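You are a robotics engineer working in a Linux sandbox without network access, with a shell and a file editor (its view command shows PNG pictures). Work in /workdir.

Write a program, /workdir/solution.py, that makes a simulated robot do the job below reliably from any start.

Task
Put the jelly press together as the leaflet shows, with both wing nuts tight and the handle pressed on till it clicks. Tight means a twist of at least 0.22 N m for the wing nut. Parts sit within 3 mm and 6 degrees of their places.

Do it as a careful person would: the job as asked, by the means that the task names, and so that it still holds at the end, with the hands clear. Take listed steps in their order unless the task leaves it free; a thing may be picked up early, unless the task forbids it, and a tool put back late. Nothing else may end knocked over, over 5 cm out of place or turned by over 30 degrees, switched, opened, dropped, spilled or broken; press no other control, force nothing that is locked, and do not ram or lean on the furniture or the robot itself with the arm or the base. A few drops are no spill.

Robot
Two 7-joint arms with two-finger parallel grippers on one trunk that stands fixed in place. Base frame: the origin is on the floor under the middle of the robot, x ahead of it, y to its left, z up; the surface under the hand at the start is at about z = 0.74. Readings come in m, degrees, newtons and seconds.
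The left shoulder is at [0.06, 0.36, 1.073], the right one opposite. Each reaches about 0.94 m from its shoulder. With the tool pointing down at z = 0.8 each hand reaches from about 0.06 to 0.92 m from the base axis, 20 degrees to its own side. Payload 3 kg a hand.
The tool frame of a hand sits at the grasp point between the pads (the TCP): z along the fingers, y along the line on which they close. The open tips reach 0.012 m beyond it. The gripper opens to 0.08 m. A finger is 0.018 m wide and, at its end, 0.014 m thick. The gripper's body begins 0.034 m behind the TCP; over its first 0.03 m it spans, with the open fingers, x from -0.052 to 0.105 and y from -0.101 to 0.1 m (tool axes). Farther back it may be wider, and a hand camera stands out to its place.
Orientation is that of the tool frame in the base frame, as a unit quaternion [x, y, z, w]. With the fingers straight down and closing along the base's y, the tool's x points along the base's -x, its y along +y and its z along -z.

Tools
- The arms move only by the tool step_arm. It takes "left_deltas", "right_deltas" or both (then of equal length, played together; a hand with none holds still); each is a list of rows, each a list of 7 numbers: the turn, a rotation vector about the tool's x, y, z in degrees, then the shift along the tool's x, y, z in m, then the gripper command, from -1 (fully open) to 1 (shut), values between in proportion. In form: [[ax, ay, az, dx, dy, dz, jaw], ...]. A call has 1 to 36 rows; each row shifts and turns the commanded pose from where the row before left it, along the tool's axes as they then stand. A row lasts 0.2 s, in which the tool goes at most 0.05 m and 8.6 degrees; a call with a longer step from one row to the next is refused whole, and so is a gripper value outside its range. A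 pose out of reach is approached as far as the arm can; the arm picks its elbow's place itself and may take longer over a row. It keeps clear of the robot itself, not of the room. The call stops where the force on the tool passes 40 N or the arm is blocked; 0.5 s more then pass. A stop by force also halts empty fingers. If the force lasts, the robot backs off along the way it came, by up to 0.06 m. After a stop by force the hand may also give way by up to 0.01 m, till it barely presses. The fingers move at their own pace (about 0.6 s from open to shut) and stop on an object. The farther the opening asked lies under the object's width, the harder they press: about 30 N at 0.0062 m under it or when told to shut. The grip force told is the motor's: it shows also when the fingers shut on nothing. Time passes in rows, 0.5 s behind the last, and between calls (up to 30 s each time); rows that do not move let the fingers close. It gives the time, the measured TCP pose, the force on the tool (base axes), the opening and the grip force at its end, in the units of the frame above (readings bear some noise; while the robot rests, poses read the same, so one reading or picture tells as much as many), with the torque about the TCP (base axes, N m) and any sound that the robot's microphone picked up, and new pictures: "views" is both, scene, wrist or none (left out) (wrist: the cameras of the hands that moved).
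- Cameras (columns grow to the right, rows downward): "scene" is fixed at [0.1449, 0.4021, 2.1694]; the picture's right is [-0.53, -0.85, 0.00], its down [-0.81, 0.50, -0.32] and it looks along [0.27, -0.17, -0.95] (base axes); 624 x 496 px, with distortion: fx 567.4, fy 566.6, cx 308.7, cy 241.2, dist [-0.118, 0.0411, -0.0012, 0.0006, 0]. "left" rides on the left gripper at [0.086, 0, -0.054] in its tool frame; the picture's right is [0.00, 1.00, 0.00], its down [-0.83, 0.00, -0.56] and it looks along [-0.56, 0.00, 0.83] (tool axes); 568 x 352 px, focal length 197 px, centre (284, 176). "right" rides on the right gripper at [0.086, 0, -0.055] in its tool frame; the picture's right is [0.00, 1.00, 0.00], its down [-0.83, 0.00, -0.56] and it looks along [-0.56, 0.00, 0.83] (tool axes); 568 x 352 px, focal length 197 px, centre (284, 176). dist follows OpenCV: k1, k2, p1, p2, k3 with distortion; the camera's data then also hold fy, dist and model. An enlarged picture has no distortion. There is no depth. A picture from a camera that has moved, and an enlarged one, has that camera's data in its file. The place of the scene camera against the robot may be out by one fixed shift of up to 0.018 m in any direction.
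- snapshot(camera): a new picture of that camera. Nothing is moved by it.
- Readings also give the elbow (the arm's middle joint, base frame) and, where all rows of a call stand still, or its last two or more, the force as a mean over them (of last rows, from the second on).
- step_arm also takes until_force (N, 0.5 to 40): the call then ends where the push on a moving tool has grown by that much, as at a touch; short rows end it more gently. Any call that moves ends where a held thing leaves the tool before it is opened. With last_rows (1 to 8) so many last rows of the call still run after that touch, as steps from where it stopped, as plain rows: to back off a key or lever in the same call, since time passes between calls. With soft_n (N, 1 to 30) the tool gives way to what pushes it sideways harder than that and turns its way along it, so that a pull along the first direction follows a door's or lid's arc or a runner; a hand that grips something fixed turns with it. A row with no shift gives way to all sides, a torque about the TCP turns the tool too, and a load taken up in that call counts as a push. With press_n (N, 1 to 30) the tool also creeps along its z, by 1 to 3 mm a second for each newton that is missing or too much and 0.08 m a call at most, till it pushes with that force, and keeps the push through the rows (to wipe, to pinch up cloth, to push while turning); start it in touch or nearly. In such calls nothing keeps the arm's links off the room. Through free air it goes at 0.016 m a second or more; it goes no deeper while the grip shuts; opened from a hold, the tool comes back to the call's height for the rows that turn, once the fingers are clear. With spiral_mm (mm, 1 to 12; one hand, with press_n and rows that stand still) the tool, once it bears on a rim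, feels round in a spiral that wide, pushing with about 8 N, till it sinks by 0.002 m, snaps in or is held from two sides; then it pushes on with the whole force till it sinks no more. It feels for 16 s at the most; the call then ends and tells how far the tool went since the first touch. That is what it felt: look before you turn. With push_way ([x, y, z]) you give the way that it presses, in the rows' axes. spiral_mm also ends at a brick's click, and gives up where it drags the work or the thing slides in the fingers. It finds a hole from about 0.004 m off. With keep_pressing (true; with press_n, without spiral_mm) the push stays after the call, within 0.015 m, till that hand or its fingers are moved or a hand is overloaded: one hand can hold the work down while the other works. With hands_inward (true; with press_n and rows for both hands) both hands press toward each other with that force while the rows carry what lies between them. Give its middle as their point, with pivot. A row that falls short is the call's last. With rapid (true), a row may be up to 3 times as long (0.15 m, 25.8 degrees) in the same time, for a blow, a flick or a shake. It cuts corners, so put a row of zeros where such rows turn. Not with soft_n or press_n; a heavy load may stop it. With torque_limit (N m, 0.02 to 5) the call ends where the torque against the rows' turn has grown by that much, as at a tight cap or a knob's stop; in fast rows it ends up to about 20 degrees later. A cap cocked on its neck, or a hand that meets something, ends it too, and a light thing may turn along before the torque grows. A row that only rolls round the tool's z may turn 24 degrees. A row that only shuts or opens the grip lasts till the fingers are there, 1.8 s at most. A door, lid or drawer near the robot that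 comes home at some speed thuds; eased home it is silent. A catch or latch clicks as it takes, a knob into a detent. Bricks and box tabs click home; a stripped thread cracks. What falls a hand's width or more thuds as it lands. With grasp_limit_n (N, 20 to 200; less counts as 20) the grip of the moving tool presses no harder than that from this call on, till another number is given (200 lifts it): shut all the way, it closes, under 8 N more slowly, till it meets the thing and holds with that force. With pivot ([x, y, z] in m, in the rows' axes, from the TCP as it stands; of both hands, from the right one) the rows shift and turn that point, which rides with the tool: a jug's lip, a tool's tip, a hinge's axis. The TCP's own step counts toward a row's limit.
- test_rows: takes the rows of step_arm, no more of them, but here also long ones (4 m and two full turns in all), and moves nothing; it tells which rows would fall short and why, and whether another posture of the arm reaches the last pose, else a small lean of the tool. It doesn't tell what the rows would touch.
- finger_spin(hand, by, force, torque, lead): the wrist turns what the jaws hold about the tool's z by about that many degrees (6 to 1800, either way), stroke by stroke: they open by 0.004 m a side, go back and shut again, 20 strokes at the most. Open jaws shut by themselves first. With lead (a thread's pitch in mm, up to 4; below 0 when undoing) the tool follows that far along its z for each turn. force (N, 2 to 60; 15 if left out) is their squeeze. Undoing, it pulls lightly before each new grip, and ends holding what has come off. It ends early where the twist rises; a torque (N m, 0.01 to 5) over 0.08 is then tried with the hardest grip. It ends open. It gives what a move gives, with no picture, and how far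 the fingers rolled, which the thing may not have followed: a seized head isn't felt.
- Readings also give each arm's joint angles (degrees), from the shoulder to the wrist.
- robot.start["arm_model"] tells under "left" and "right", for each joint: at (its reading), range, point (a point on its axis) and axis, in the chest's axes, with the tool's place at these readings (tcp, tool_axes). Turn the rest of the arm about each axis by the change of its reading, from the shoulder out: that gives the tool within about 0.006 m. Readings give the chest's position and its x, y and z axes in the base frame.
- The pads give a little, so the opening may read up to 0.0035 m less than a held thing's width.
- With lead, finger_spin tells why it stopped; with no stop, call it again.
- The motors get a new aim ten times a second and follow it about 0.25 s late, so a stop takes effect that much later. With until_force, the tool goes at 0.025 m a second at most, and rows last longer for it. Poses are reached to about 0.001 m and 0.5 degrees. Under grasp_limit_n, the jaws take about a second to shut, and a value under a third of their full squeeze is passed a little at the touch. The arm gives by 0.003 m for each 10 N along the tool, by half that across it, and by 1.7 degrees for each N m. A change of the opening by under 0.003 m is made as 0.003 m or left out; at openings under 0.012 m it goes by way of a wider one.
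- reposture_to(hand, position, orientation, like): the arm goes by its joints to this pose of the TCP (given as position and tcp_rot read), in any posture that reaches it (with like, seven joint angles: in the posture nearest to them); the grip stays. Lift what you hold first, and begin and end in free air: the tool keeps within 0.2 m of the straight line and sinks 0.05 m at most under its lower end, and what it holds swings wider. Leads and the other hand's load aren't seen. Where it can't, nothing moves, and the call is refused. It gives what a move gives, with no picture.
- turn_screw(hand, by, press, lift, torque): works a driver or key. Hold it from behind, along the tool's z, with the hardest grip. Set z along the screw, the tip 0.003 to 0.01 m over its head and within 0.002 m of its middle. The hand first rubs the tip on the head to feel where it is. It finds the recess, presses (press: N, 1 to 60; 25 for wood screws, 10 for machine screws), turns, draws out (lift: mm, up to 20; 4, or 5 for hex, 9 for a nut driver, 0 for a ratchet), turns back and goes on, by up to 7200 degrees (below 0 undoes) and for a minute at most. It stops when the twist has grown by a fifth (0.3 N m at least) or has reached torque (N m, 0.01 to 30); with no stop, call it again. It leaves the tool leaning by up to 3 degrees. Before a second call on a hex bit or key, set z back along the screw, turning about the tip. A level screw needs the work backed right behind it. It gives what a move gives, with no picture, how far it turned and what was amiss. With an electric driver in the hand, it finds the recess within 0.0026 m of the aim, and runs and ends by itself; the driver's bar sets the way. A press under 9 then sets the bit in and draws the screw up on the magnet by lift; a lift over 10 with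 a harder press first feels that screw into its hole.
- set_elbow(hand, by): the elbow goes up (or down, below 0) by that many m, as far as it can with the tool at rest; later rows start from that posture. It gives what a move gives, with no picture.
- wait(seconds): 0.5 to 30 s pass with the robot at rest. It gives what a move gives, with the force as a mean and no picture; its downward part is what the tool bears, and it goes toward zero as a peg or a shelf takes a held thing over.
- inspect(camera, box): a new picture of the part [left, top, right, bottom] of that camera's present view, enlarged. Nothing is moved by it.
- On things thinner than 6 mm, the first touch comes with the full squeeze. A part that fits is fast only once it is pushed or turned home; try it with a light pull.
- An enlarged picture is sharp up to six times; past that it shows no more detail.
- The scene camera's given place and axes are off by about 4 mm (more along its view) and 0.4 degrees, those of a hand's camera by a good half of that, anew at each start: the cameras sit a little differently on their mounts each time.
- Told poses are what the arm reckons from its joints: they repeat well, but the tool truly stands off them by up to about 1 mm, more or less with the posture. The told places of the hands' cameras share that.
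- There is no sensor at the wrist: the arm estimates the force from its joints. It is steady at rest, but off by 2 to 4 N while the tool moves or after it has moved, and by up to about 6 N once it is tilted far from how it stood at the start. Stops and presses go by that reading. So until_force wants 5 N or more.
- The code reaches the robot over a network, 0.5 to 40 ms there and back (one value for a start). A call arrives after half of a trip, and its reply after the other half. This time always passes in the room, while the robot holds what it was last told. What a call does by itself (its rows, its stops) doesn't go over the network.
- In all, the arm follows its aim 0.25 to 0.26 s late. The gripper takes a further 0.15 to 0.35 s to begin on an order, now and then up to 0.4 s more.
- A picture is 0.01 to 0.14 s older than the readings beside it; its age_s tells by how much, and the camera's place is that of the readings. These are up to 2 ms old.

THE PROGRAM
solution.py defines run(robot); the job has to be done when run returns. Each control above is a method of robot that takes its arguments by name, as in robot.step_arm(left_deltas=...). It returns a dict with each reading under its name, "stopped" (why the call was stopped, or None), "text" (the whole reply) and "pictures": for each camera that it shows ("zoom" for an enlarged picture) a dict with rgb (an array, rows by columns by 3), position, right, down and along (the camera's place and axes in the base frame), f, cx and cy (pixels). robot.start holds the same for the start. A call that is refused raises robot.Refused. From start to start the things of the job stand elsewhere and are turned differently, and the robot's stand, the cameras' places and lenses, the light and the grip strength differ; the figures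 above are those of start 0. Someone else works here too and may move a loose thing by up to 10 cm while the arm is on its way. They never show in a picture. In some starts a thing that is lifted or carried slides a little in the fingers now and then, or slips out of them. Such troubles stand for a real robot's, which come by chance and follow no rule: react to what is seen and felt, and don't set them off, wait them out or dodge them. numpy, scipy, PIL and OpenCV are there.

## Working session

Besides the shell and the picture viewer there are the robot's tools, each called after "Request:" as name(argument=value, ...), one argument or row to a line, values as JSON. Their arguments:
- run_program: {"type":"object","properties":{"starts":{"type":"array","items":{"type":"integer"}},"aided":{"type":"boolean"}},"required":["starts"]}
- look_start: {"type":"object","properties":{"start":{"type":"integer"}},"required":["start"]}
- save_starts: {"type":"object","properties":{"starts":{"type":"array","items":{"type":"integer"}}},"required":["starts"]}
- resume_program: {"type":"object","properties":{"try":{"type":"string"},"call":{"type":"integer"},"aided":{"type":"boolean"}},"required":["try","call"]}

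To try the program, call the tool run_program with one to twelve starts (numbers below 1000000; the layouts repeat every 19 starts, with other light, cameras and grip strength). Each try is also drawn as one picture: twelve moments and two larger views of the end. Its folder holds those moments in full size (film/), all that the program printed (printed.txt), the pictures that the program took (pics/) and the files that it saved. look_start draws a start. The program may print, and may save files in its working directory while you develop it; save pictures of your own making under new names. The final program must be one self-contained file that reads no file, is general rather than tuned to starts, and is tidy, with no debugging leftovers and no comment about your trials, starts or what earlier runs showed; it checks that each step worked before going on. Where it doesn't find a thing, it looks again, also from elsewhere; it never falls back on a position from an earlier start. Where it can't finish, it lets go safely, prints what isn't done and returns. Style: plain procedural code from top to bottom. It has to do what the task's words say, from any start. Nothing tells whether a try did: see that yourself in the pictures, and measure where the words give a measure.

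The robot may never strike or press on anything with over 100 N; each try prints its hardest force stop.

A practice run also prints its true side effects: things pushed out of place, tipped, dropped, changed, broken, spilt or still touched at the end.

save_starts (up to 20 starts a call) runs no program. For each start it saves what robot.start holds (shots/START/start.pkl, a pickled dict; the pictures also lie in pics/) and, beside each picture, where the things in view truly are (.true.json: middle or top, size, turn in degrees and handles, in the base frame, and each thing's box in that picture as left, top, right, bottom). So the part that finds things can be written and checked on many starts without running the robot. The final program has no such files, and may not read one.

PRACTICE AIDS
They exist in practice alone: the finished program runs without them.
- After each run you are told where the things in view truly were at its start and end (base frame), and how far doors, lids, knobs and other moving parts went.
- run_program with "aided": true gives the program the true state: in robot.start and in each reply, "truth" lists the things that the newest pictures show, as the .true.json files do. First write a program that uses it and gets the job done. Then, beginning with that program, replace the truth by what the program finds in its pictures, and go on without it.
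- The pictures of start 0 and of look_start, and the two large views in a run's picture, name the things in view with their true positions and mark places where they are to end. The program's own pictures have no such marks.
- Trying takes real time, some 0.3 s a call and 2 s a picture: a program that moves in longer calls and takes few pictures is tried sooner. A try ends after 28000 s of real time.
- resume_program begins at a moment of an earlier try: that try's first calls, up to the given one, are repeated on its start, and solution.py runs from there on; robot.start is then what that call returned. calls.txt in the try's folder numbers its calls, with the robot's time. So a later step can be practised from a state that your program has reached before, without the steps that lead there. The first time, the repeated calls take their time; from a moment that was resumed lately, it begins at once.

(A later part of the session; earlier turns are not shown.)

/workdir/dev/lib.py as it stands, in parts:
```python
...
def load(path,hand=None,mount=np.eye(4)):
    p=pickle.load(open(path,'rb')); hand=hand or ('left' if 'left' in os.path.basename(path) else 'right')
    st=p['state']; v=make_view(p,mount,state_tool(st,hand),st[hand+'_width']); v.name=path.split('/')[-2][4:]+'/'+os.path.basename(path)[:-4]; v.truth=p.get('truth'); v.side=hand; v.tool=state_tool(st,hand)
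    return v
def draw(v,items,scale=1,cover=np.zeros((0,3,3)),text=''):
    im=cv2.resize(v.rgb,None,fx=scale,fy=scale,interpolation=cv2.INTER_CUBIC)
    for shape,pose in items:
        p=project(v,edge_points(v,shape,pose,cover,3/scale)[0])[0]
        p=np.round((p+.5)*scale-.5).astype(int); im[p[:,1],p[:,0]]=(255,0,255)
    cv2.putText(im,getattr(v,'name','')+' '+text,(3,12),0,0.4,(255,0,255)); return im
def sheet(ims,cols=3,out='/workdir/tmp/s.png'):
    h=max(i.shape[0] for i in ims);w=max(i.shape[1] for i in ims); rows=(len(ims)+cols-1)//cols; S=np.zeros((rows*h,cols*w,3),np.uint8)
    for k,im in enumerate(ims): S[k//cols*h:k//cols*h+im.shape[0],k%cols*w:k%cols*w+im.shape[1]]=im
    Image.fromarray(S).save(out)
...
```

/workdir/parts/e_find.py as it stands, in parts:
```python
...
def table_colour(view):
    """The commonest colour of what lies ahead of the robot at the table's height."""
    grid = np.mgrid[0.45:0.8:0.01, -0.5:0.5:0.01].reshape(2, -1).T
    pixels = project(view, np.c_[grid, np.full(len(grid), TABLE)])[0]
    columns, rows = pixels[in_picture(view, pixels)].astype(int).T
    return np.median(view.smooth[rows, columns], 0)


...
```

View /workdir/tmp/s2.png

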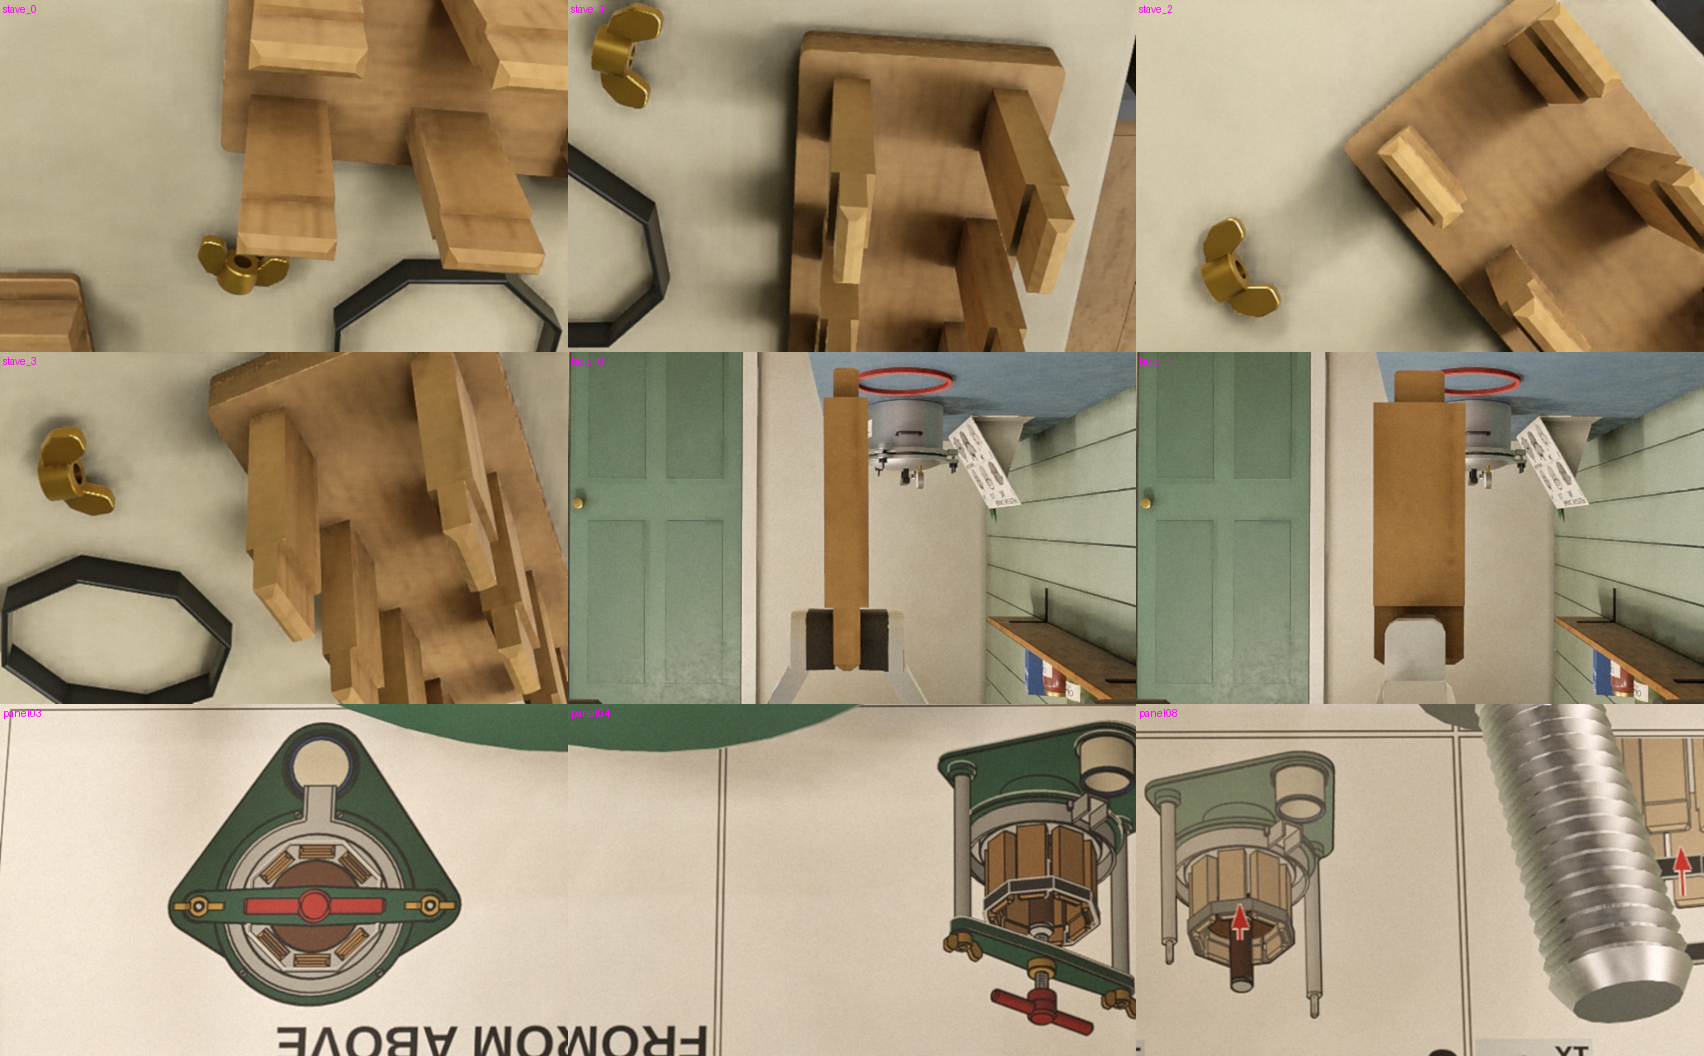

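```bash
cd /workdir && ls && wc -l parts/* && cat parts/a_head.py parts/b_shapes.py
```

```text
dev
parts
pics
runs
shots
solution.py
start0
tmp
  131 parts/a_head.py
  109 parts/b_shapes.py
   57 parts/c_arm.py
  117 parts/d_see.py
  136 parts/e_find.py
   25 parts/f_kinds.py
  575 total
"""Puts the jelly press together: cup, pan, staves, hoop, ram, beam, wing nuts, handle."""
import math
from types import SimpleNamespace

import cv2
import numpy as np
from scipy.spatial import ConvexHull
from scipy.spatial.transform import Rotation

MM = 0.001
TABLE = 0.74


# ---------------------------------------------------------------- poses (4 x 4 matrices)

def shift(x=0.0, y=0.0, z=0.0):
    pose = np.eye(4)
    pose[:3, 3] = x, y, z
    return pose


def turn(x=0.0, y=0.0, z=0.0):
    """A turn by a rotation vector in degrees."""
    pose = np.eye(4)
    pose[:3, :3] = cv2.Rodrigues(np.radians([x, y, z]))[0]
    return pose


def frame(position, axes):
    """The pose at a position whose axes are nearest to the columns given."""
    left, _, right = np.linalg.svd(axes)
    pose = shift(*position)
    pose[:3, :3] = left @ right
    return pose


def inverse(pose):
    result = np.eye(4)
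    result[:3, :3] = pose[:3, :3].T
    result[:3, 3] = -pose[:3, :3].T @ pose[:3, 3]
    return result


def apply(pose, points):
    return np.asarray(points) @ pose[:3, :3].T + pose[:3, 3]


def to_pose(twist):
    """The pose of six numbers: shift in m, rotation vector in degrees."""
    return shift(*twist[:3]) @ turn(*twist[3:])


def to_twist(pose):
    return np.r_[pose[:3, 3], np.degrees(Rotation.from_matrix(pose[:3, :3]).as_rotvec())]


def apart(first, second):
    """Distance (m) and angle (degrees) between two poses."""
    twist = to_twist(inverse(first) @ second)
    return np.linalg.norm(twist[:3]), np.linalg.norm(twist[3:])


def heading(vector):
    return math.degrees(math.atan2(vector[1], vector[0]))


def tilt(pose):
    """How far the z axis of a pose leans from straight up, in degrees."""
    return math.degrees(math.acos(np.clip(pose[2, 2], -1, 1)))


# ---------------------------------------------------------------- shapes (sizes in mm)

def loft(rings, colour, pose=np.eye(4), hollow=False):
    """A solid through rings of equally many corners. A hollow one joins its last ring to its first."""
    rings = np.array(rings, float)
    count, corners = rings.shape[:2]
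    index = np.arange(count * corners).reshape(count, corners)
    lower = index if hollow else index[:-1]
    upper = np.roll(index, -1, 0)[:len(lower)]
    lower_next, upper_next = np.roll(lower, -1, 1), np.roll(upper, -1, 1)
    faces = [np.stack(face, -1).reshape(-1, 3) for face in ((lower, lower_next, upper_next), (lower, upper_next, upper))]
    if not hollow:
        fan = np.array([[0, k, k + 1] for k in range(1, corners - 1)])
        faces += [index[0][fan[:, ::-1]], index[-1][fan]]
    return apply(pose, rings.reshape(-1, 3) * MM), np.vstack(faces), colour


def circle(radius, x=0.0, y=0.0, sides=48):
    angles = (np.arange(sides) + 0.5) * 2 * np.pi / sides
    return np.c_[x + radius * np.cos(angles), y + radius * np.sin(angles)]


def ring_at(outline, z):
    return np.c_[outline, np.full(len(outline), z)]


def lathe(profile, colour, pose=np.eye(4), sides=48, hollow=False):
    """A round solid of (radius, height) pairs."""
    return loft([ring_at(circle(radius, sides=sides), z) for radius, z in profile], colour, pose, hollow)


def block(profile, colour, pose=np.eye(4), hollow=False):
    """A square-edged solid of (half length, half width, height) triples."""
    return loft([[(x, -y, z), (x, y, z), (-x, y, z), (-x, -y, z)] for x, y, z in profile], colour, pose, hollow)


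def slab(discs, profile, colour, pose=np.eye(4)):
    """A plate round some (radius, x, y) discs, of (inset, height) pairs."""
    def outline(inset):
        return np.vstack([circle(radius - inset, x, y, 40) for radius, x, y in discs])
    corners = ConvexHull(outline(0)).vertices
    return loft([ring_at(outline(inset)[corners], z) for inset, z in profile], colour, pose)


def mesh(*solids):
    """Joins solids, and lists the edges that can show in a picture with the faces on both their sides."""
    starts = np.cumsum([0] + [len(solid[0]) for solid in solids])
    points = np.vstack([solid[0] for solid in solids])
    faces = np.vstack([solid[1] + start for solid, start in zip(solids, starts)])
    colours = np.concatenate([[solid[2]] * len(solid[1]) for solid in solids])
    normals = np.cross(points[faces[:, 1]] - points[faces[:, 0]], points[faces[:, 2]] - points[faces[:, 0]])
    areas = np.linalg.norm(normals, axis=1) / 2
    normals /= 2 * areas[:, None] + 1e-18
    sides = np.sort(np.stack([faces, np.roll(faces, -1, 1)], -1).reshape(-1, 2), 1)
    order = np.lexsort(sides.T)
    edges, beside = sides[order[::2]], (order // 3).reshape(-1, 2)
    bend = np.sum(normals[beside[:, 0]] * normals[beside[:, 1]], 1)
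    real = bend < 0.9999
    return SimpleNamespace(points=points, faces=faces, colours=colours, normals=normals, areas=areas,
                           edges=edges[real], beside=beside[real], sharp=bend[real] < 0.85)


def base_shape():
    """Origin under the platform's middle, x along the posts, the cup's seat toward -y."""
    solids = [slab([(25, 95, 0), (25, -95, 0), (38, 0, -118), (72, 0, 0)], [(0, 0), (0, 9), (1, 10)], "green"),
              lathe([(31.8, 10), (31.8, 16), (29.5, 16), (27.5, 14), (27.5, 10)], "green", shift(y=-0.118), hollow=True),
              lathe([(40, 10), (40, 56)], "green", sides=24),
              lathe([(83, 56), (83, 62.5), (81.5, 64)], "green", sides=72)]
    for side in (-1, 1):
        post = shift(side * 0.095)
        solids += [lathe([(14, 10), (14, 20), (10, 24)], "green", post, 24),
                   lathe([(8, 24), (8, 198)], "steel", post, 24),
                   lathe([(3.9, 198), (3.9, 223), (2.9, 224)], "steel", post, 24)]
        solids += [lathe([(3, 64), (3, 72), (0.8, 75)], "steel", shift(side * x, y), 12)
                   for x, y in ((0.0171, -0.077), (0.0559, 0.0559))]
    return mesh(*solids)


def cup_shape():
    return mesh(lathe([(27, 0), (27, 42), (23.7, 42), (23.7, 3)], "cream", hollow=True), lathe([(26, 0.5), (26, 3)], "cream"),
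                lathe([(27, 42), (27, 46), (23.7, 46), (23.7, 42)], "blue", hollow=True))


def pan_shape():
    """The spout points to -y."""
    solids = [lathe([(75, 0), (75, 24), (72, 24), (72, 4)], "grey", sides=72, hollow=True),
              lathe([(73, 0.5), (73, 4)], "grey", sides=24),
              lathe([(61, 4), (61, 15), (60, 16), (53, 13.7)], "grey", sides=72),
              block([(11.7, 14.5, 0), (11.7, 14.5, 4)], "grey", shift(y=-0.0875))]
    solids += [block([(1.5, 14.5, 0), (1.5, 14.5, 22)], "grey", shift(x, -0.0875)) for x in (-0.0117, 0.0117)]
    solids += [block([(5.9, 9.9, 16), (4.3, 8.3, 14.4)], "grey", turn(z=angle) @ shift(0.047), hollow=True)
               for angle in range(0, 360, 45)]
    return mesh(*solids)


def stave_shape():
    """Origin on top of the tenon, x through the thickness."""
    return mesh(block([(3, 7, -11), (4, 8, -10), (4, 8, 0)], "wood"),
                block([(6.8, 14.5, 0), (6.8, 14.5, 64)], "wood"),
                block([(4, 14.5, 64), (4, 14.5, 81.2), (1.2, 11.7, 84)], "wood"))


def hoop_shape():
    profile = [(54.6, 0), (54.6, 16), (52.6, 16), (51.6, 15), (51.6, 1), (52.6, 0)]
    return mesh(lathe([(flat / math.cos(math.pi / 8), z) for flat, z in profile], "black", sides=8, hollow=True))


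def ram_shape():
    return mesh(lathe([(39, 0), (39, 11), (38, 12)], "brown"), lathe([(12, 12), (12, 92)], "brown", sides=32),
                lathe([(12, 92), (12, 95), (11, 96)], "steel", sides=32))


def beam_shape():
    """Origin on the underside, x along the beam."""
    def outline(inset):
        angles = np.radians(np.linspace(-87.6, 87.6, 13))
        half = np.vstack([np.c_[95 + (13 - inset) * np.cos(angles), (13 - inset) * np.sin(angles)], [0, 17 - inset]])
        return np.vstack([half, -half])
    return mesh(loft([ring_at(outline(0), 0), ring_at(outline(0), 15), ring_at(outline(1), 16)], "green"),
                *[lathe([(4.3, -0.05), (4.3, 16.05)], "green", shift(x), 24) for x in (-0.095, 0.095)],
                lathe([(14, 16), (14, 25.5), (13, 26.5)], "brass", sides=32),
                lathe([(6.35, -18), (6.35, 50.5), (7.5, 50.6), (7.5, 51.5)], "steel", sides=32),
                block([(4.5, 4.5, 51.5), (4.5, 4.5, 63.8), (3.3, 3.3, 65)], "steel"))


def nut_shape():
    """The wings lie along x."""
    wing = np.array([(6.8, 1.8), (15.1, 3.8), (20.7, 10.4), (20.8, 19.2), (17.9, 21.6), (11.9, 21.2), (6.9, 12.4)])
    return mesh(lathe([(9, 0), (9, 12.2), (8.3, 12.9), (4.35, 12.9), (4.35, 0)], "brass", sides=32, hollow=True),
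                *[loft([ring_at(wing, -2.6), ring_at(wing, 2.6)], "brass", turn(z=angle) @ turn(x=90)) for angle in (0, 180)])


def handle_shape():
    """The bar lies along x."""
    return mesh(lathe([(14, 0), (14, 25), (11, 28)], "red", sides=32),
                lathe([(4.9, -58), (6.4, -56.5), (6.4, 56.5), (4.9, 58)], "red", shift(z=0.02) @ turn(y=90), 24))


def board(x, y, corner, height):
    return slab([(corner, a * (x - corner), b * (y - corner)) for a in (-1, 1) for b in (-1, 1)], [(0, 0), (0, height)], "wood")


def rack_shape():
    return mesh(board(50.5, 118, 5.6, 18))


def rest_shape():
    return mesh(board(80, 28, 4, 4), *[block([(8, 28, 4), (8, 28, 30)], "wood", shift(x)) for x in (-0.06, 0.06)])


def leaflet_shape():
    """A tent card that faces -x, with the origin in the middle of its front edge."""
    return mesh(loft([[(142 * up, -210, 263 * up), (241 - 98 * up, -210, 263 * up), (241 - 98 * up, 210, 263 * up),
                       (142 * up, 210, 263 * up)] for up in np.linspace(0, 1, 9)], "paper"))


def hand_shape(width):
    """What of the hand its own camera sees, a little too large."""
    inner = width / 2 / MM
    finger = [[(x, inner + near, z), (x, inner + far, z), (-x, inner + far, z), (-x, inner + near, z)]
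              for x, near, far, z in ((13, 9, 30, -36), (12, 8, 27, -24), (10, 4, 15, -7), (10, -0.7, 15, -6.5), (10, -0.7, 15, 12))]
    return mesh(loft(finger, "hand"), loft(finger, "hand", turn(z=180)), block([(21, 101, -100), (21, 101, -32)], "hand"))


def pad_lines():
    """The edges of the open black pads that stand out against the fingers and the room."""
    lines = np.array([[(8.5, 41.5, 10.1), (8.5, 47, 10.1)], [(8.5, 49.2, 7), (8.5, 49.2, -4.2)],
                      [(-8.5, 42.3, -5.15), (-8.5, 46, -5.15)], [(7.5, 47.95, -5.15), (-7.5, 47.95, -5.15)]])
    return np.vstack([lines, lines * [1, -1, 1]]) * MM
```

```bash
cd /workdir && cat parts/c_arm.py parts/d_see.py
```

```text
# ---------------------------------------------------------------- the arms

def make_arm(start, side):
    """The kinematic chain of one arm, in the base frame."""
    model = start["arm_model"][side]
    chest = shift(*start["chest position"])
    chest[:3, :3] = np.array(start["chest axes"]).T
    axes = np.array(model["axis"]) / np.linalg.norm(model["axis"], axis=1, keepdims=True)
    screws = np.zeros((7, 4, 4))
    screws[:, :3, :3] = np.cross(np.eye(3), axes[:, None])
    screws[:, :3, 3] = np.cross(model["point"], axes)
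    limits = np.array(model["range"]) + [8, -8]
    limits[3, 0] = 46  # short of the stretched elbow
    limits[5, 0] = 8  # short of the stretched wrist
    return SimpleNamespace(side=side, sign=1 if side == "left" else -1, chest=chest, axes=axes, screws=screws,
                           points=np.array(model["point"]), zero=np.array(model["at"]), limits=limits,
                           tool=frame(model["tcp"], np.array(model["tool_axes"]).T),
                           shoulder=apply(chest, model["point"][0]), mount=np.eye(4), jaw=-1.0, load=None)


def chain(arm, angles):
    """Tool poses, joint places and joint axes for rows of joint angles."""
    link = np.tile(arm.chest, (len(angles), 1, 1))
    points, axes = [], []
    for k, screw in enumerate(arm.screws):
        points.append(link[:, :3, :3] @ arm.points[k] + link[:, :3, 3])
        axes.append(link[:, :3, :3] @ arm.axes[k])
        change = np.radians(angles[:, k] - arm.zero[k])[:, None, None]
        link = link @ (np.eye(4) + np.sin(change) * screw + (1 - np.cos(change)) * (screw @ screw))
    return link @ arm.tool, np.stack(points, 1), np.stack(axes, 1)


def solve(arm, goals, seeds=None):
    """Joint angles with the elbow up that come nearest to some tool poses, and which of them get there."""
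    if seeds is None:
        out = goals[:, :3, 3] - 0.2 * goals[:, :3, 2] - arm.shoulder
        swing = np.degrees(np.arctan2(out[:, 1], out[:, 0]))
        yaw = np.degrees(np.arctan2(-goals[:, 0, 1] - goals[:, 1, 0], goals[:, 1, 1] - goals[:, 0, 0]))
        seeds = np.tile([0.0, 15, 0, 110, 0, 65, 0], (len(goals), 1))
        seeds[:, 0] = -arm.sign * swing
        seeds[:, 6] = (arm.sign * (yaw - swing) + 225) % 360 - 225
    angles = np.array(seeds, float)
    for step in range(30):
        tools, points, axes = chain(arm, angles)
        spin = Rotation.from_matrix(goals[:, :3, :3] @ tools[:, :3, :3].transpose(0, 2, 1)).as_rotvec()
        error = np.c_[goals[:, :3, 3] - tools[:, :3, 3], 0.3 * spin][..., None]
        rates = np.concatenate([np.cross(axes, tools[:, None, :3, 3] - points), 0.3 * axes], 2)
        pull = np.zeros((len(goals), 7, 1))
        pull[:, 2, 0] = -np.radians(angles[:, 2]) * 0.5 * (step < 12)
        back = rates.transpose(0, 2, 1)
        change = pull + rates @ np.linalg.solve(back @ rates + 0.001 * np.eye(6), error - back @ pull)
        change = np.degrees(change[..., 0])
        change /= np.maximum(1, np.abs(change).max(1, keepdims=True) / 20)
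        angles = np.clip(angles + change, *arm.limits.T)
    return angles, (np.linalg.norm(error[..., 0], axis=1) < 0.001) & (np.abs(angles[:, 2]) < 50)


# ---------------------------------------------------------------- fitting shapes to pictures

def make_view(picture, mount, tool, width):
    camera = frame(picture["position"], np.c_[picture["right"], picture["down"], picture["along"]]) @ mount
    hand = hand_shape(width)
    return SimpleNamespace(rgb=picture["rgb"], smooth=cv2.GaussianBlur(picture["rgb"].astype(np.float32), (0, 0), 0.8),
                           camera=camera, eye=camera[:3, 3], focus=picture["f"], size=np.array(picture["rgb"].shape[1::-1]),
                           centre=np.array([picture["cx"], picture["cy"]]) - 0.5, hand=apply(tool, hand.points)[hand.faces])


def project(view, points):
    """Pixels of points, and their depths."""
    seen = (points - view.eye) @ view.camera[:3, :3]
    return seen[..., :2] / np.maximum(seen[..., 2:], 0.005) * view.focus + view.centre, seen[..., 2]


def in_picture(view, pixels, border=3):
    return ((pixels > border) & (pixels < view.size - 1 - border)).all(-1)


def triangles(things):
    return np.vstack([apply(thing.pose, thing.shape.points)[thing.shape.faces] for thing in things] + [np.zeros((0, 3, 3))])


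def hidden(view, points, cover):
    """Which points lie behind some of the triangles."""
    if not len(points):
        return np.zeros(0, bool)
    pixels, corners = project(view, points)[0], project(view, cover)[0]
    cover = cover[((corners.max(1) > pixels.min(0)) & (corners.min(1) < pixels.max(0))).all(1)] - view.eye
    weights = np.linalg.inv(cover[np.linalg.det(cover) < -1e-13]).astype(np.float32)
    rays = points - view.eye
    rays = (rays * (1 - 0.0004 / np.linalg.norm(rays, axis=1, keepdims=True))).astype(np.float32)
    a, b, c = (rays @ weights[:, :, k].T for k in range(3))
    return ((a > 0) & (b > 0) & (c > 0) & (a + b + c > 1)).any(1)


def points_along(view, lines, spacing):
    """Points on lines, some pixels apart in the picture, and the lines' normals there."""
    ends, depths = project(view, lines)
    good = (depths > 0.02).all(1)
    lines, ends = lines[good], ends[good]
    steps = ends[:, 1] - ends[:, 0]
    lengths = np.linalg.norm(steps, axis=1)
    marks = np.r_[0, np.cumsum(lengths)]
    places = np.arange(spacing / 2, marks[-1], spacing)
    k = np.searchsorted(marks, places) - 1
    points = lines[k, 0] + (lines[k, 1] - lines[k, 0]) * ((places - marks[k]) / lengths[k])[:, None]
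    good = in_picture(view, project(view, points)[0])
    return points[good], (steps[k, ::-1] * [1, -1] / lengths[k, None])[good]


def edge_points(view, shape, pose, cover, spacing=4):
    """Points on the outline and the creases of a shape that nothing hides."""
    corners = apply(pose, shape.points)
    facing = np.sum((apply(inverse(pose), view.eye) - shape.points[shape.faces[:, 0]]) * shape.normals, 1) > 0
    one, other = facing[shape.beside].T
    points, normals = points_along(view, corners[shape.edges[(one != other) | (one & shape.sharp)]], spacing)
    free = ~hidden(view, points, np.vstack([corners[shape.faces[facing]], view.hand, cover]))
    return points[free], normals[free]


def edges_across(view, pixels, normals, reach):
    """Offsets and strengths of the picture's edges along the normals."""
    offsets = np.arange(-reach - 1, reach + 1.01, 0.5)
    line = pixels[:, None] + offsets[:, None] * normals[:, None]
    profile = np.mean([cv2.remap(view.smooth, (line + aside * normals[:, None, ::-1] * [-1, 1]).astype(np.float32), None,
                                 cv2.INTER_LINEAR, borderMode=cv2.BORDER_REPLICATE) for aside in (-1.5, 0, 1.5)], 0)
    slope = np.linalg.norm(profile[:, 2:] - profile[:, :-2], axis=2)
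    before, here, after = slope[:, :-2], slope[:, 1:-1], slope[:, 2:]
    peak = (here > before) & (here >= after)
    offsets = offsets[2:-2] + 0.25 * (before - after) / np.minimum(before - 2 * here + after, -1e-6)
    return np.where(peak, offsets, 0), np.where(peak, np.clip((here - 2) / 15, 0, 1), 0)


def align(views, outline, pose, spread, blurs):
    """Moves a pose till the points that outline(view, pose) gives lie on edges of the pictures.

    spread: how far it may be out, as shifts along and turns about the base axes, or a 6 x 6 matrix of such columns.
    blurs: the reach in pixels, round by round. Gives the pose and the share of the points that found an edge."""
    spread = np.diag(spread) if np.ndim(spread) == 1 else spread
    first, moved, support = pose, np.zeros(6), 0.0
    for blur in blurs:
        rates, offsets, strengths = [], [], []
        for view in views:
            points, normals = outline(view, pose)
            if len(points) < 8:
                continue
            pixels, depths = project(view, points)
            slant = -np.sum(normals * (pixels - view.centre), 1)
            gradient = np.c_[normals * view.focus, slant] / depths[:, None] @ view.camera[:3, :3].T
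            rates.append(np.c_[gradient, np.radians(np.cross(points - pose[:3, 3], gradient))] @ spread)
            found = edges_across(view, pixels, normals, max(3, 3 * blur))
            offsets.append(found[0])
            strengths.append(found[1])
        if not rates:
            return first, 0.0
        rates, offsets, strengths, step = np.vstack(rates), np.vstack(offsets), np.vstack(strengths), np.zeros(6)
        for _ in range(8):
            votes = strengths * np.exp(-0.5 * ((offsets - (rates @ step)[:, None]) / blur) ** 2)
            total = votes.sum(1)
            weighted = rates.T * total / (total + 0.15) / (6 * blur ** 2)
            step = np.linalg.solve(weighted @ rates + np.eye(6), weighted @ ((votes * offsets).sum(1) / (total + 1e-9)) - moved)
        moved += step
        support = np.mean(total > 0.15)
        twist = spread @ moved
        pose = shift(*(first[:3, 3] + twist[:3])) @ turn(*twist[3:]) @ frame((0, 0, 0), first[:3, :3])
    return pose, support


def fit(views, shape, pose, cover, spread, error):
    """Fits a shape whose outline may be out by about error (m)."""
    scale = max(view.focus / np.linalg.norm(pose[:3, 3] - view.eye) for view in views)
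    blurs = np.geomspace(np.clip(error * scale, 2, 24), 1, 7)
    return align(views, lambda view, at: edge_points(view, shape, at, cover), pose, spread, [*blurs, 1])
```

```bash
cd /workdir && cat parts/e_find.py parts/f_kinds.py dev/lib.py dev/t5.py dev/x_survey.py
```

```text
# ---------------------------------------------------------------- finding things by their colours

# Logarithms against the table top's colour (red over green, blue over green, brightness): in shade, in light, scatter.
COLOURS = {"table": ((0.02, -0.07, -0.65), (-0.02, 0.03, 0.25), 0.03),
           "green": ((-0.30, -0.06, -1.20), (-0.50, -0.04, -0.55), 0.10),
           "grey": ((-0.05, 0.06, -1.00), (-0.05, 0.11, -0.15), 0.035),
           "paper": ((-0.04, 0.08, -0.05), (-0.04, 0.13, 0.40), 0.035),
           "blue": ((-0.20, 0.42, -0.60), (-0.07, 0.22, -0.35), 0.06),
           "wood": ((0.26, -0.38, -0.90), (0.11, -0.17, 0.10), 0.05),
           "black": ((0.05, -0.13, -1.90), (0.01, -0.05, -0.85), 0.07),
           "brown": ((0.30, -0.21, -1.30), (0.25, -0.14, -0.40), 0.05),
           "brass": ((0.24, -0.85, -1.20), (0.10, -0.42, -0.30), 0.08),
           "red": ((0.85, 0.01, -0.80), (0.40, 0.00, -0.45), 0.08)}


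def on_level(view, pixels, height):
    """Where the rays through some pixels meet a level plane."""
    rays = np.c_[(np.reshape(pixels, (-1, 2)) - view.centre) / view.focus, np.ones(np.size(pixels) // 2)] @ view.camera[:3, :3].T
    return view.eye + rays * (height - view.eye[2]) / np.minimum(rays[:, 2:], -0.05)


def table_colour(view):
    """The commonest colour of what lies ahead of the robot at the table's height."""
    grid = np.mgrid[0.45:0.8:0.01, -0.5:0.5:0.01].reshape(2, -1).T
    pixels = project(view, np.c_[grid, np.full(len(grid), TABLE)])[0]
    columns, rows = pixels[in_picture(view, pixels)].astype(int).T
    return np.median(view.smooth[rows, columns], 0)


def colour_odds(view, white):
    """For each colour, how likely each pixel shows it."""
    logs = np.log((view.rgb + np.float32(20)) / (white + 20))
    tones = np.dstack([logs[..., 0] - logs[..., 1], logs[..., 2] - logs[..., 1], logs.mean(2) / 4])
    odds = {}
    for name, (shade, light, scatter) in COLOURS.items():
        shade, light = np.float32([shade, light]) * np.float32([1, 1, 0.25])
        share = np.clip((tones - shade) @ (light - shade) / np.sum((light - shade) ** 2), 0, 1)
        odds[name] = np.exp(-0.5 * np.sum((tones - shade - share[..., None] * (light - shade)) ** 2, 2) / scatter ** 2)
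    total = sum(odds.values()) + 0.02
    return {name: odd / total for name, odd in odds.items()}


def table_outline(view):
    """Corners of the stretch of table top that a picture shows."""
    mask = cv2.morphologyEx((view.odds["table"] > 0.6).astype(np.uint8), cv2.MORPH_OPEN, np.ones((7, 7)))
    patches = cv2.findContours(mask, cv2.RETR_EXTERNAL, cv2.CHAIN_APPROX_SIMPLE)[0]
    return on_level(view, cv2.convexHull(max(patches, key=cv2.contourArea)), TABLE)[:, :2]


def paint(view, cover, values=None):
    """A picture of triangles with their values, the near ones on top."""
    canvas = np.zeros(view.size[::-1], np.uint8)
    pixels, depths = project(view, cover)
    shown = np.nonzero((np.linalg.det(cover - view.eye) < 0) & (depths > 0.005).all(1))[0]
    corners = np.round(pixels * 16).astype(np.int32)
    for k in shown[np.argsort(-depths[shown].mean(1))]:
        cv2.fillConvexPoly(canvas, corners[k], 1 if values is None else int(values[k]), cv2.LINE_8, 4)
    return canvas


def patch_and_border(view, shape, pose, colour):
    """The pixels that a shape's colour should fill, and a band round them."""
    patch = paint(view, apply(pose, shape.points)[shape.faces], shape.colours == colour)
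    return patch > 0, cv2.dilate(patch, np.ones((9, 9))) > patch


def likeness(view, shape, pose, colour, cover):
    """How much more of its colour the picture has on a shape than beside it, and the share of it that is in sight."""
    patch, border = patch_and_border(view, shape, pose, colour)
    if not patch.any():
        return 0.0, 0.0
    sight = in_picture(view, project(view, apply(pose, shape.points))[0]).mean()
    nearer = np.linalg.norm(cover.mean(1) - view.eye, axis=1) < np.linalg.norm(pose[:3, 3] - view.eye)
    free = paint(view, np.vstack([cover[nearer], view.hand])) == 0
    odds = view.odds[colour]
    inside, beside = (odds[mask & free].sum() / ((mask & free).sum() + 1) for mask in (patch, border))
    return inside - beside, sight * (patch & free).sum() / patch.sum()


def slide(view, odds, shape, colour, pose, reach):
    """Slides a shape over the table by up to reach pixels to where it matches its colour best. Gives score and pose."""
    patch, border = patch_and_border(view, shape, pose, colour)
    if not patch.any():
        return 0.0, pose
    left, top, width, height = cv2.boundingRect(border.astype(np.uint8))
    kernel = np.float32(patch / patch.sum() - border / (border.sum() + 1))[top:top + height, left:left + width]
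    window = np.pad(odds, reach, constant_values=0.3)[top:top + height + 2 * reach, left:left + width + 2 * reach]
    _, score, _, best = cv2.minMaxLoc(cv2.matchTemplate(window, kernel, cv2.TM_CCORR))
    middle = np.array([left + width / 2, top + height / 2])
    before, after = on_level(view, [middle, middle + best - reach], apply(pose, shape.points)[:, 2].mean())
    return score, shift(*(after - before)) @ pose


def guesses(view, odds, shape, kind):
    """Scores and poses of the ways in which a shape could lie on the table to give the patches of its colour."""
    mask = cv2.morphologyEx((odds > 0.4).astype(np.uint8), cv2.MORPH_CLOSE, np.ones((5, 5)))
    _, _, stats, centres = cv2.connectedComponentsWithStats(mask)
    keyed = shape.colours == kind.colour
    middle = np.average(shape.points[shape.faces[keyed]].mean(1), 0, shape.areas[keyed])
    found = []
    for blob in 1 + np.argsort(-stats[1:, cv2.CC_STAT_AREA])[:4]:
        for rest, yaws in kind.rests:
            poses = [turn(z=yaw) @ rest for yaw in yaws]
            poses = [shift(*(on_level(view, centres[blob], TABLE + apply(pose, middle)[2])[0] - apply(pose, middle))) @ pose
                     for pose in poses]
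            if 0 < patch_and_border(view, shape, poses[0], kind.colour)[0].sum() < 6 * stats[blob, cv2.CC_STAT_AREA]:
                reach = int(np.clip(stats[blob, 2:4].max() / 2, 6, 60))
                found += [slide(view, odds, shape, kind.colour, pose, reach) for pose in poses]
    found = sorted(found, key=lambda guess: -guess[0])[:8]
    for _ in range(2):
        found = [slide(view, odds, shape, kind.colour, pose, 15) for _, pose in found]
    return sorted(found, key=lambda guess: -guess[0])[:3]


def search(views, shape, kind, others, outline, hunches=()):
    """The pose that fits the pictures best, on the table apart from the other things or near a hunch, and its score."""
    cover, found = triangles(others), []
    for view in views:
        room = np.zeros(view.size[::-1], np.uint8)
        heights = TABLE, TABLE + (0.26 if kind.name == "leaflet" else 0)
        corners, depths = project(view, np.vstack([np.c_[outline, np.full(len(outline), height)] for height in heights]))
        cv2.fillConvexPoly(room, cv2.convexHull(corners.astype(np.int32)), 1)
        odds = view.odds[kind.colour] * (room if (depths > 0.05).all() else 1)
        known = cv2.dilate(paint(view, np.vstack([cover, view.hand])), np.ones((5, 5)))
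        found += guesses(view, np.float32(np.where(known, 0.3, odds)), shape, kind)
    best, best_score = None, 0.0
    for pose in [*hunches] + [pose for _, pose in sorted(found, key=lambda guess: -guess[0])[:6]]:
        for error in (0.006, 0.002):
            pose, support = fit(views, shape, pose, cover, [0.02, 0.02, *kind.play, 10], error)
        scores, sights = np.array([likeness(view, shape, pose, kind.colour, cover) for view in views]).T
        score = support + scores @ sights / (sights.sum() + 0.05)
        if score > best_score:
            best, best_score = pose, score
    return best, best_score


# ---------------------------------------------------------------- the things

def make_kind(name, shape, colour, rests, play=(0.0005, 0.1, 0.1)):
    return SimpleNamespace(name=name, shape=shape, colour=colour, rests=rests, play=play)


def make_kinds():
    level, half, whole = np.eye(4), range(0, 180, 10), range(0, 360, 10)
    def aside(height, angle=90):
        return shift(z=height * MM) @ turn(x=angle)
    kinds = [make_kind("leaflet", leaflet_shape(), "paper", [(level, range(-30, 31, 6))]),
             make_kind("base", base_shape(), "green", [(level, whole)]),
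             make_kind("rack", rack_shape(), "wood", [(level, half)]),
             make_kind("pan", pan_shape(), "grey", [(level, whole)]),
             make_kind("beam", beam_shape(), "green", [(shift(z=0.018), half), (shift(z=0.030), half), (aside(17), whole)], (0.004, 5, 5)),
             make_kind("rest", rest_shape(), "wood", [(level, half)]),
             make_kind("ram", ram_shape(), "brown", [(level, [0]), (aside(37, 108), whole)]),
             make_kind("hoop", hoop_shape(), "black", [(level, range(0, 45, 9))]),
             make_kind("cup", cup_shape(), "blue", [(level, [0]), (aside(27), whole)]),
             make_kind("handle", handle_shape(), "red", [(level, half)]),
             make_kind("nut", nut_shape(), "brass", [(aside(9), whole), (level, half)]),
             make_kind("stave", stave_shape(), "wood", [(shift(z=0.0068) @ turn(y=90), whole), (aside(14.5), whole)])]
    return {kind.name: kind for kind in kinds}
import pickle,glob,os,json,time,sys
for f in sorted(glob.glob('/workdir/parts/[a-z]_*.py')): exec(compile(open(f).read(),f,'exec'))
from PIL import Image
def state_tool(st,hand): return frame(st[hand+'_position'],Rotation.from_quat(st[hand+'_tcp_rot']).as_matrix())
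def load(path,hand=None,mount=np.eye(4)):
    p=pickle.load(open(path,'rb')); hand=hand or ('left' if 'left' in os.path.basename(path) else 'right')
    st=p['state']; v=make_view(p,mount,state_tool(st,hand),st[hand+'_width']); v.name=path.split('/')[-2][4:]+'/'+os.path.basename(path)[:-4]; v.truth=p.get('truth'); v.side=hand; v.tool=state_tool(st,hand)
    return v
def draw(v,items,scale=1,cover=np.zeros((0,3,3)),text=''):
    im=cv2.resize(v.rgb,None,fx=scale,fy=scale,interpolation=cv2.INTER_CUBIC)
    for shape,pose in items:
        p=project(v,edge_points(v,shape,pose,cover,3/scale)[0])[0]
        p=np.round((p+.5)*scale-.5).astype(int); im[p[:,1],p[:,0]]=(255,0,255)
    cv2.putText(im,getattr(v,'name','')+' '+text,(3,12),0,0.4,(255,0,255)); return im
def sheet(ims,cols=3,out='/workdir/tmp/s.png'):
    h=max(i.shape[0] for i in ims);w=max(i.shape[1] for i in ims); rows=(len(ims)+cols-1)//cols; S=np.zeros((rows*h,cols*w,3),np.uint8)
    for k,im in enumerate(ims): S[k//cols*h:k//cols*h+im.shape[0],k%cols*w:k%cols*w+im.shape[1]]=im
    Image.fromarray(S).save(out)
def truths(start):
    T={}
    for c in ['scene','left','right']:
        for t in json.load(open(f'/workdir/shots/{start%19}/pics/000_{c}.true.json'))['things']: T[(t['name'],tuple(t['centre']))]=t
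    return list(T.values())
from lib import *
from colours import SH
K=make_kinds(); ims=[]
N={'press base':'base','juice cup':'cup','juice pan':'pan','basket hoop':'hoop','press ram':'ram','cross beam':'beam','wing nut':'nut','press handle':'handle'}
SH['wing nut']=(None,shift(z=-0.011)); SH['press handle']=(None,shift(z=-0.014))
for s in map(int,sys.argv[1:]):
    r=glob.glob(f'/workdir/runs/01[23]_start{s}')[0]
    V=[load(f) for f in sorted(glob.glob(r+'/v_*.pkl'))]
    for v in V: v.odds=colour_odds(v,table_colour(v))
    outline=cv2.convexHull(np.vstack([table_outline(v) for v in V]).astype(np.float32))[:,0]
    print('start',s,outline.min(0).round(2),outline.max(0).round(2))
    things=[]; tr=truths(s); out=[]
    for n in 'leaflet base rack pan beam rest ram hoop cup handle nut nut'.split():
        t=time.time(); k=K[n]; shape=k.shape
        if n=='rack':
            st=K['stave'].shape; shape=mesh((shape.points,shape.faces,'wood'),*[(apply(shift(x,y,0.018),st.points),st.faces,'wood') for x in(-.03,.03) for y in(-.093,-.031,.031,.093)])
        P,sc=search(V,shape,k,things,outline)
        if P is None: out.append(f'{n} MISSING'); continue
        things.append(SimpleNamespace(shape=shape,pose=P))
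        e=[(np.linalg.norm(apply(P@inverse(SH[x['name']][1]),[0,0,0])-x['centre'])*1e3,x['yaw'],x['tilt']) for x in tr if N.get(x['name'])==n]
        e=min(e) if e else None
        out.append(f"{n} {sc:.2f} {time.time()-t:.0f}s"+(f" e={e[0]:.0f} dy={(heading(P[:,0])-e[1]+90)%180-90:.0f} t={tilt(P)-e[2]:.0f}" if e else ''))
    print(' | '.join(out))
    ims+=[draw(v,[(t.shape,t.pose) for t in things],1.6) for v in (V[0],V[2])]
sheet(ims,2)

import pickle
DOWN=turn(y=180)
def run(robot):
    S=dict(robot.start); arms={s:make_arm(robot.start,s) for s in('left','right')}
    def go(side,T):
        q,ok=solve(arms[side],T[None])
        t0=S['clock']
        try:
            r=robot.reposture_to(hand=side,position=T[:3,3].tolist(),orientation=Rotation.from_matrix(T[:3,:3]).as_quat().tolist(),like=q[0].tolist())
        except robot.Refused as e:
            print('refused',e); return
        S.update({k:v for k,v in r.items() if k!='pictures'})
        if r['stopped']: print(side,np.round((np.array(S[side+'_position'])-T[:3,3])*1000,1),np.round(np.array(S[side+'_joint angles'])-q[0]),round(S['clock']-t0,1),r['stopped'])
    def shot(side,name,box=None):
        r=robot.snapshot(camera=side) if box is None else robot.inspect(camera=side,box=box)
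        p=dict(list(r['pictures'].values())[0]); p['state']={k:v for k,v in S.items() if k not in('text','arm_model','pictures','truth')}
        p['truth']=r.get('truth'); pickle.dump(p,open(name+'.pkl','wb'))
    for side in arms:
        s=arms[side].sign
        go(side,shift(0.33,0.62*s,1.15)@turn(z=45*s)@DOWN)
    for side in arms:
        s=arms[side].sign
        go(side,shift(0.39,0.36*s,1.19)@DOWN); shot(side,f'v_{side}0'); shot(side,f'f_{side}',[144,140,424,313.5])
        go(side,shift(0.42,0.02*s,1.19)@DOWN); shot(side,f'v_{side}1')
        go(side,shift(0.33,0.62*s,1.15)@turn(z=45*s)@DOWN)

    if abs(robot.start['left_position'][0]-0.5887)<0.002:
        c=np.array([0.714,-0.342,0.75])
        for k,(yaw,t) in enumerate([(0,0),(70,10),(-70,10),(0,-15)]):
            R=turn(z=yaw)@DOWN@turn(y=-t)
            T=shift(*(c-0.26*apply(R,[-0.5617,0,0.8274])-apply(R,[0.086,0,-0.0545])))@R
            go('right',shift(z=0.1)@T); go('right',T); shot('right',f'rest_{k}',[184,114,384,238]); go('right',shift(z=0.1)@T)
        go('right',shift(0.65,-0.25,1.15)@turn(z=40)@DOWN); shot('right','leaf_0')
        go('right',shift(0.65,0.0,1.15)@turn(z=0)@DOWN@turn(y=-15)); shot('right','leaf_1')
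        go('right',shift(0.75,-0.3,1.0)@turn(z=70)@DOWN@turn(y=-15)); shot('right','leaf_2')
```

```bash
cd /workdir/dev && python -c "
from lib import *
ims=[]
for s in (9,6):
  r=glob.glob(f'/workdir/runs/01[23]_start{s}')[0]
  V=[load(f) for f in sorted(glob.glob(r+'/v_*.pkl'))]
  for v in V: print(table_colour(v)); ims.append(draw(v,[]))
sheet(ims,2)
"
```

```text
[139.7937   119.798584  85.93968 ]
[146.3706  126.3288   91.39896]
[146.12643 131.74307  97.34592]
[133.2192   119.448944  86.633224]
[152.66351 140.04707 110.01271]
[150.55939 137.93407 107.48633]
[195.53319 182.83311 146.45944]
[167.14857 155.96664 123.4083 ]
```

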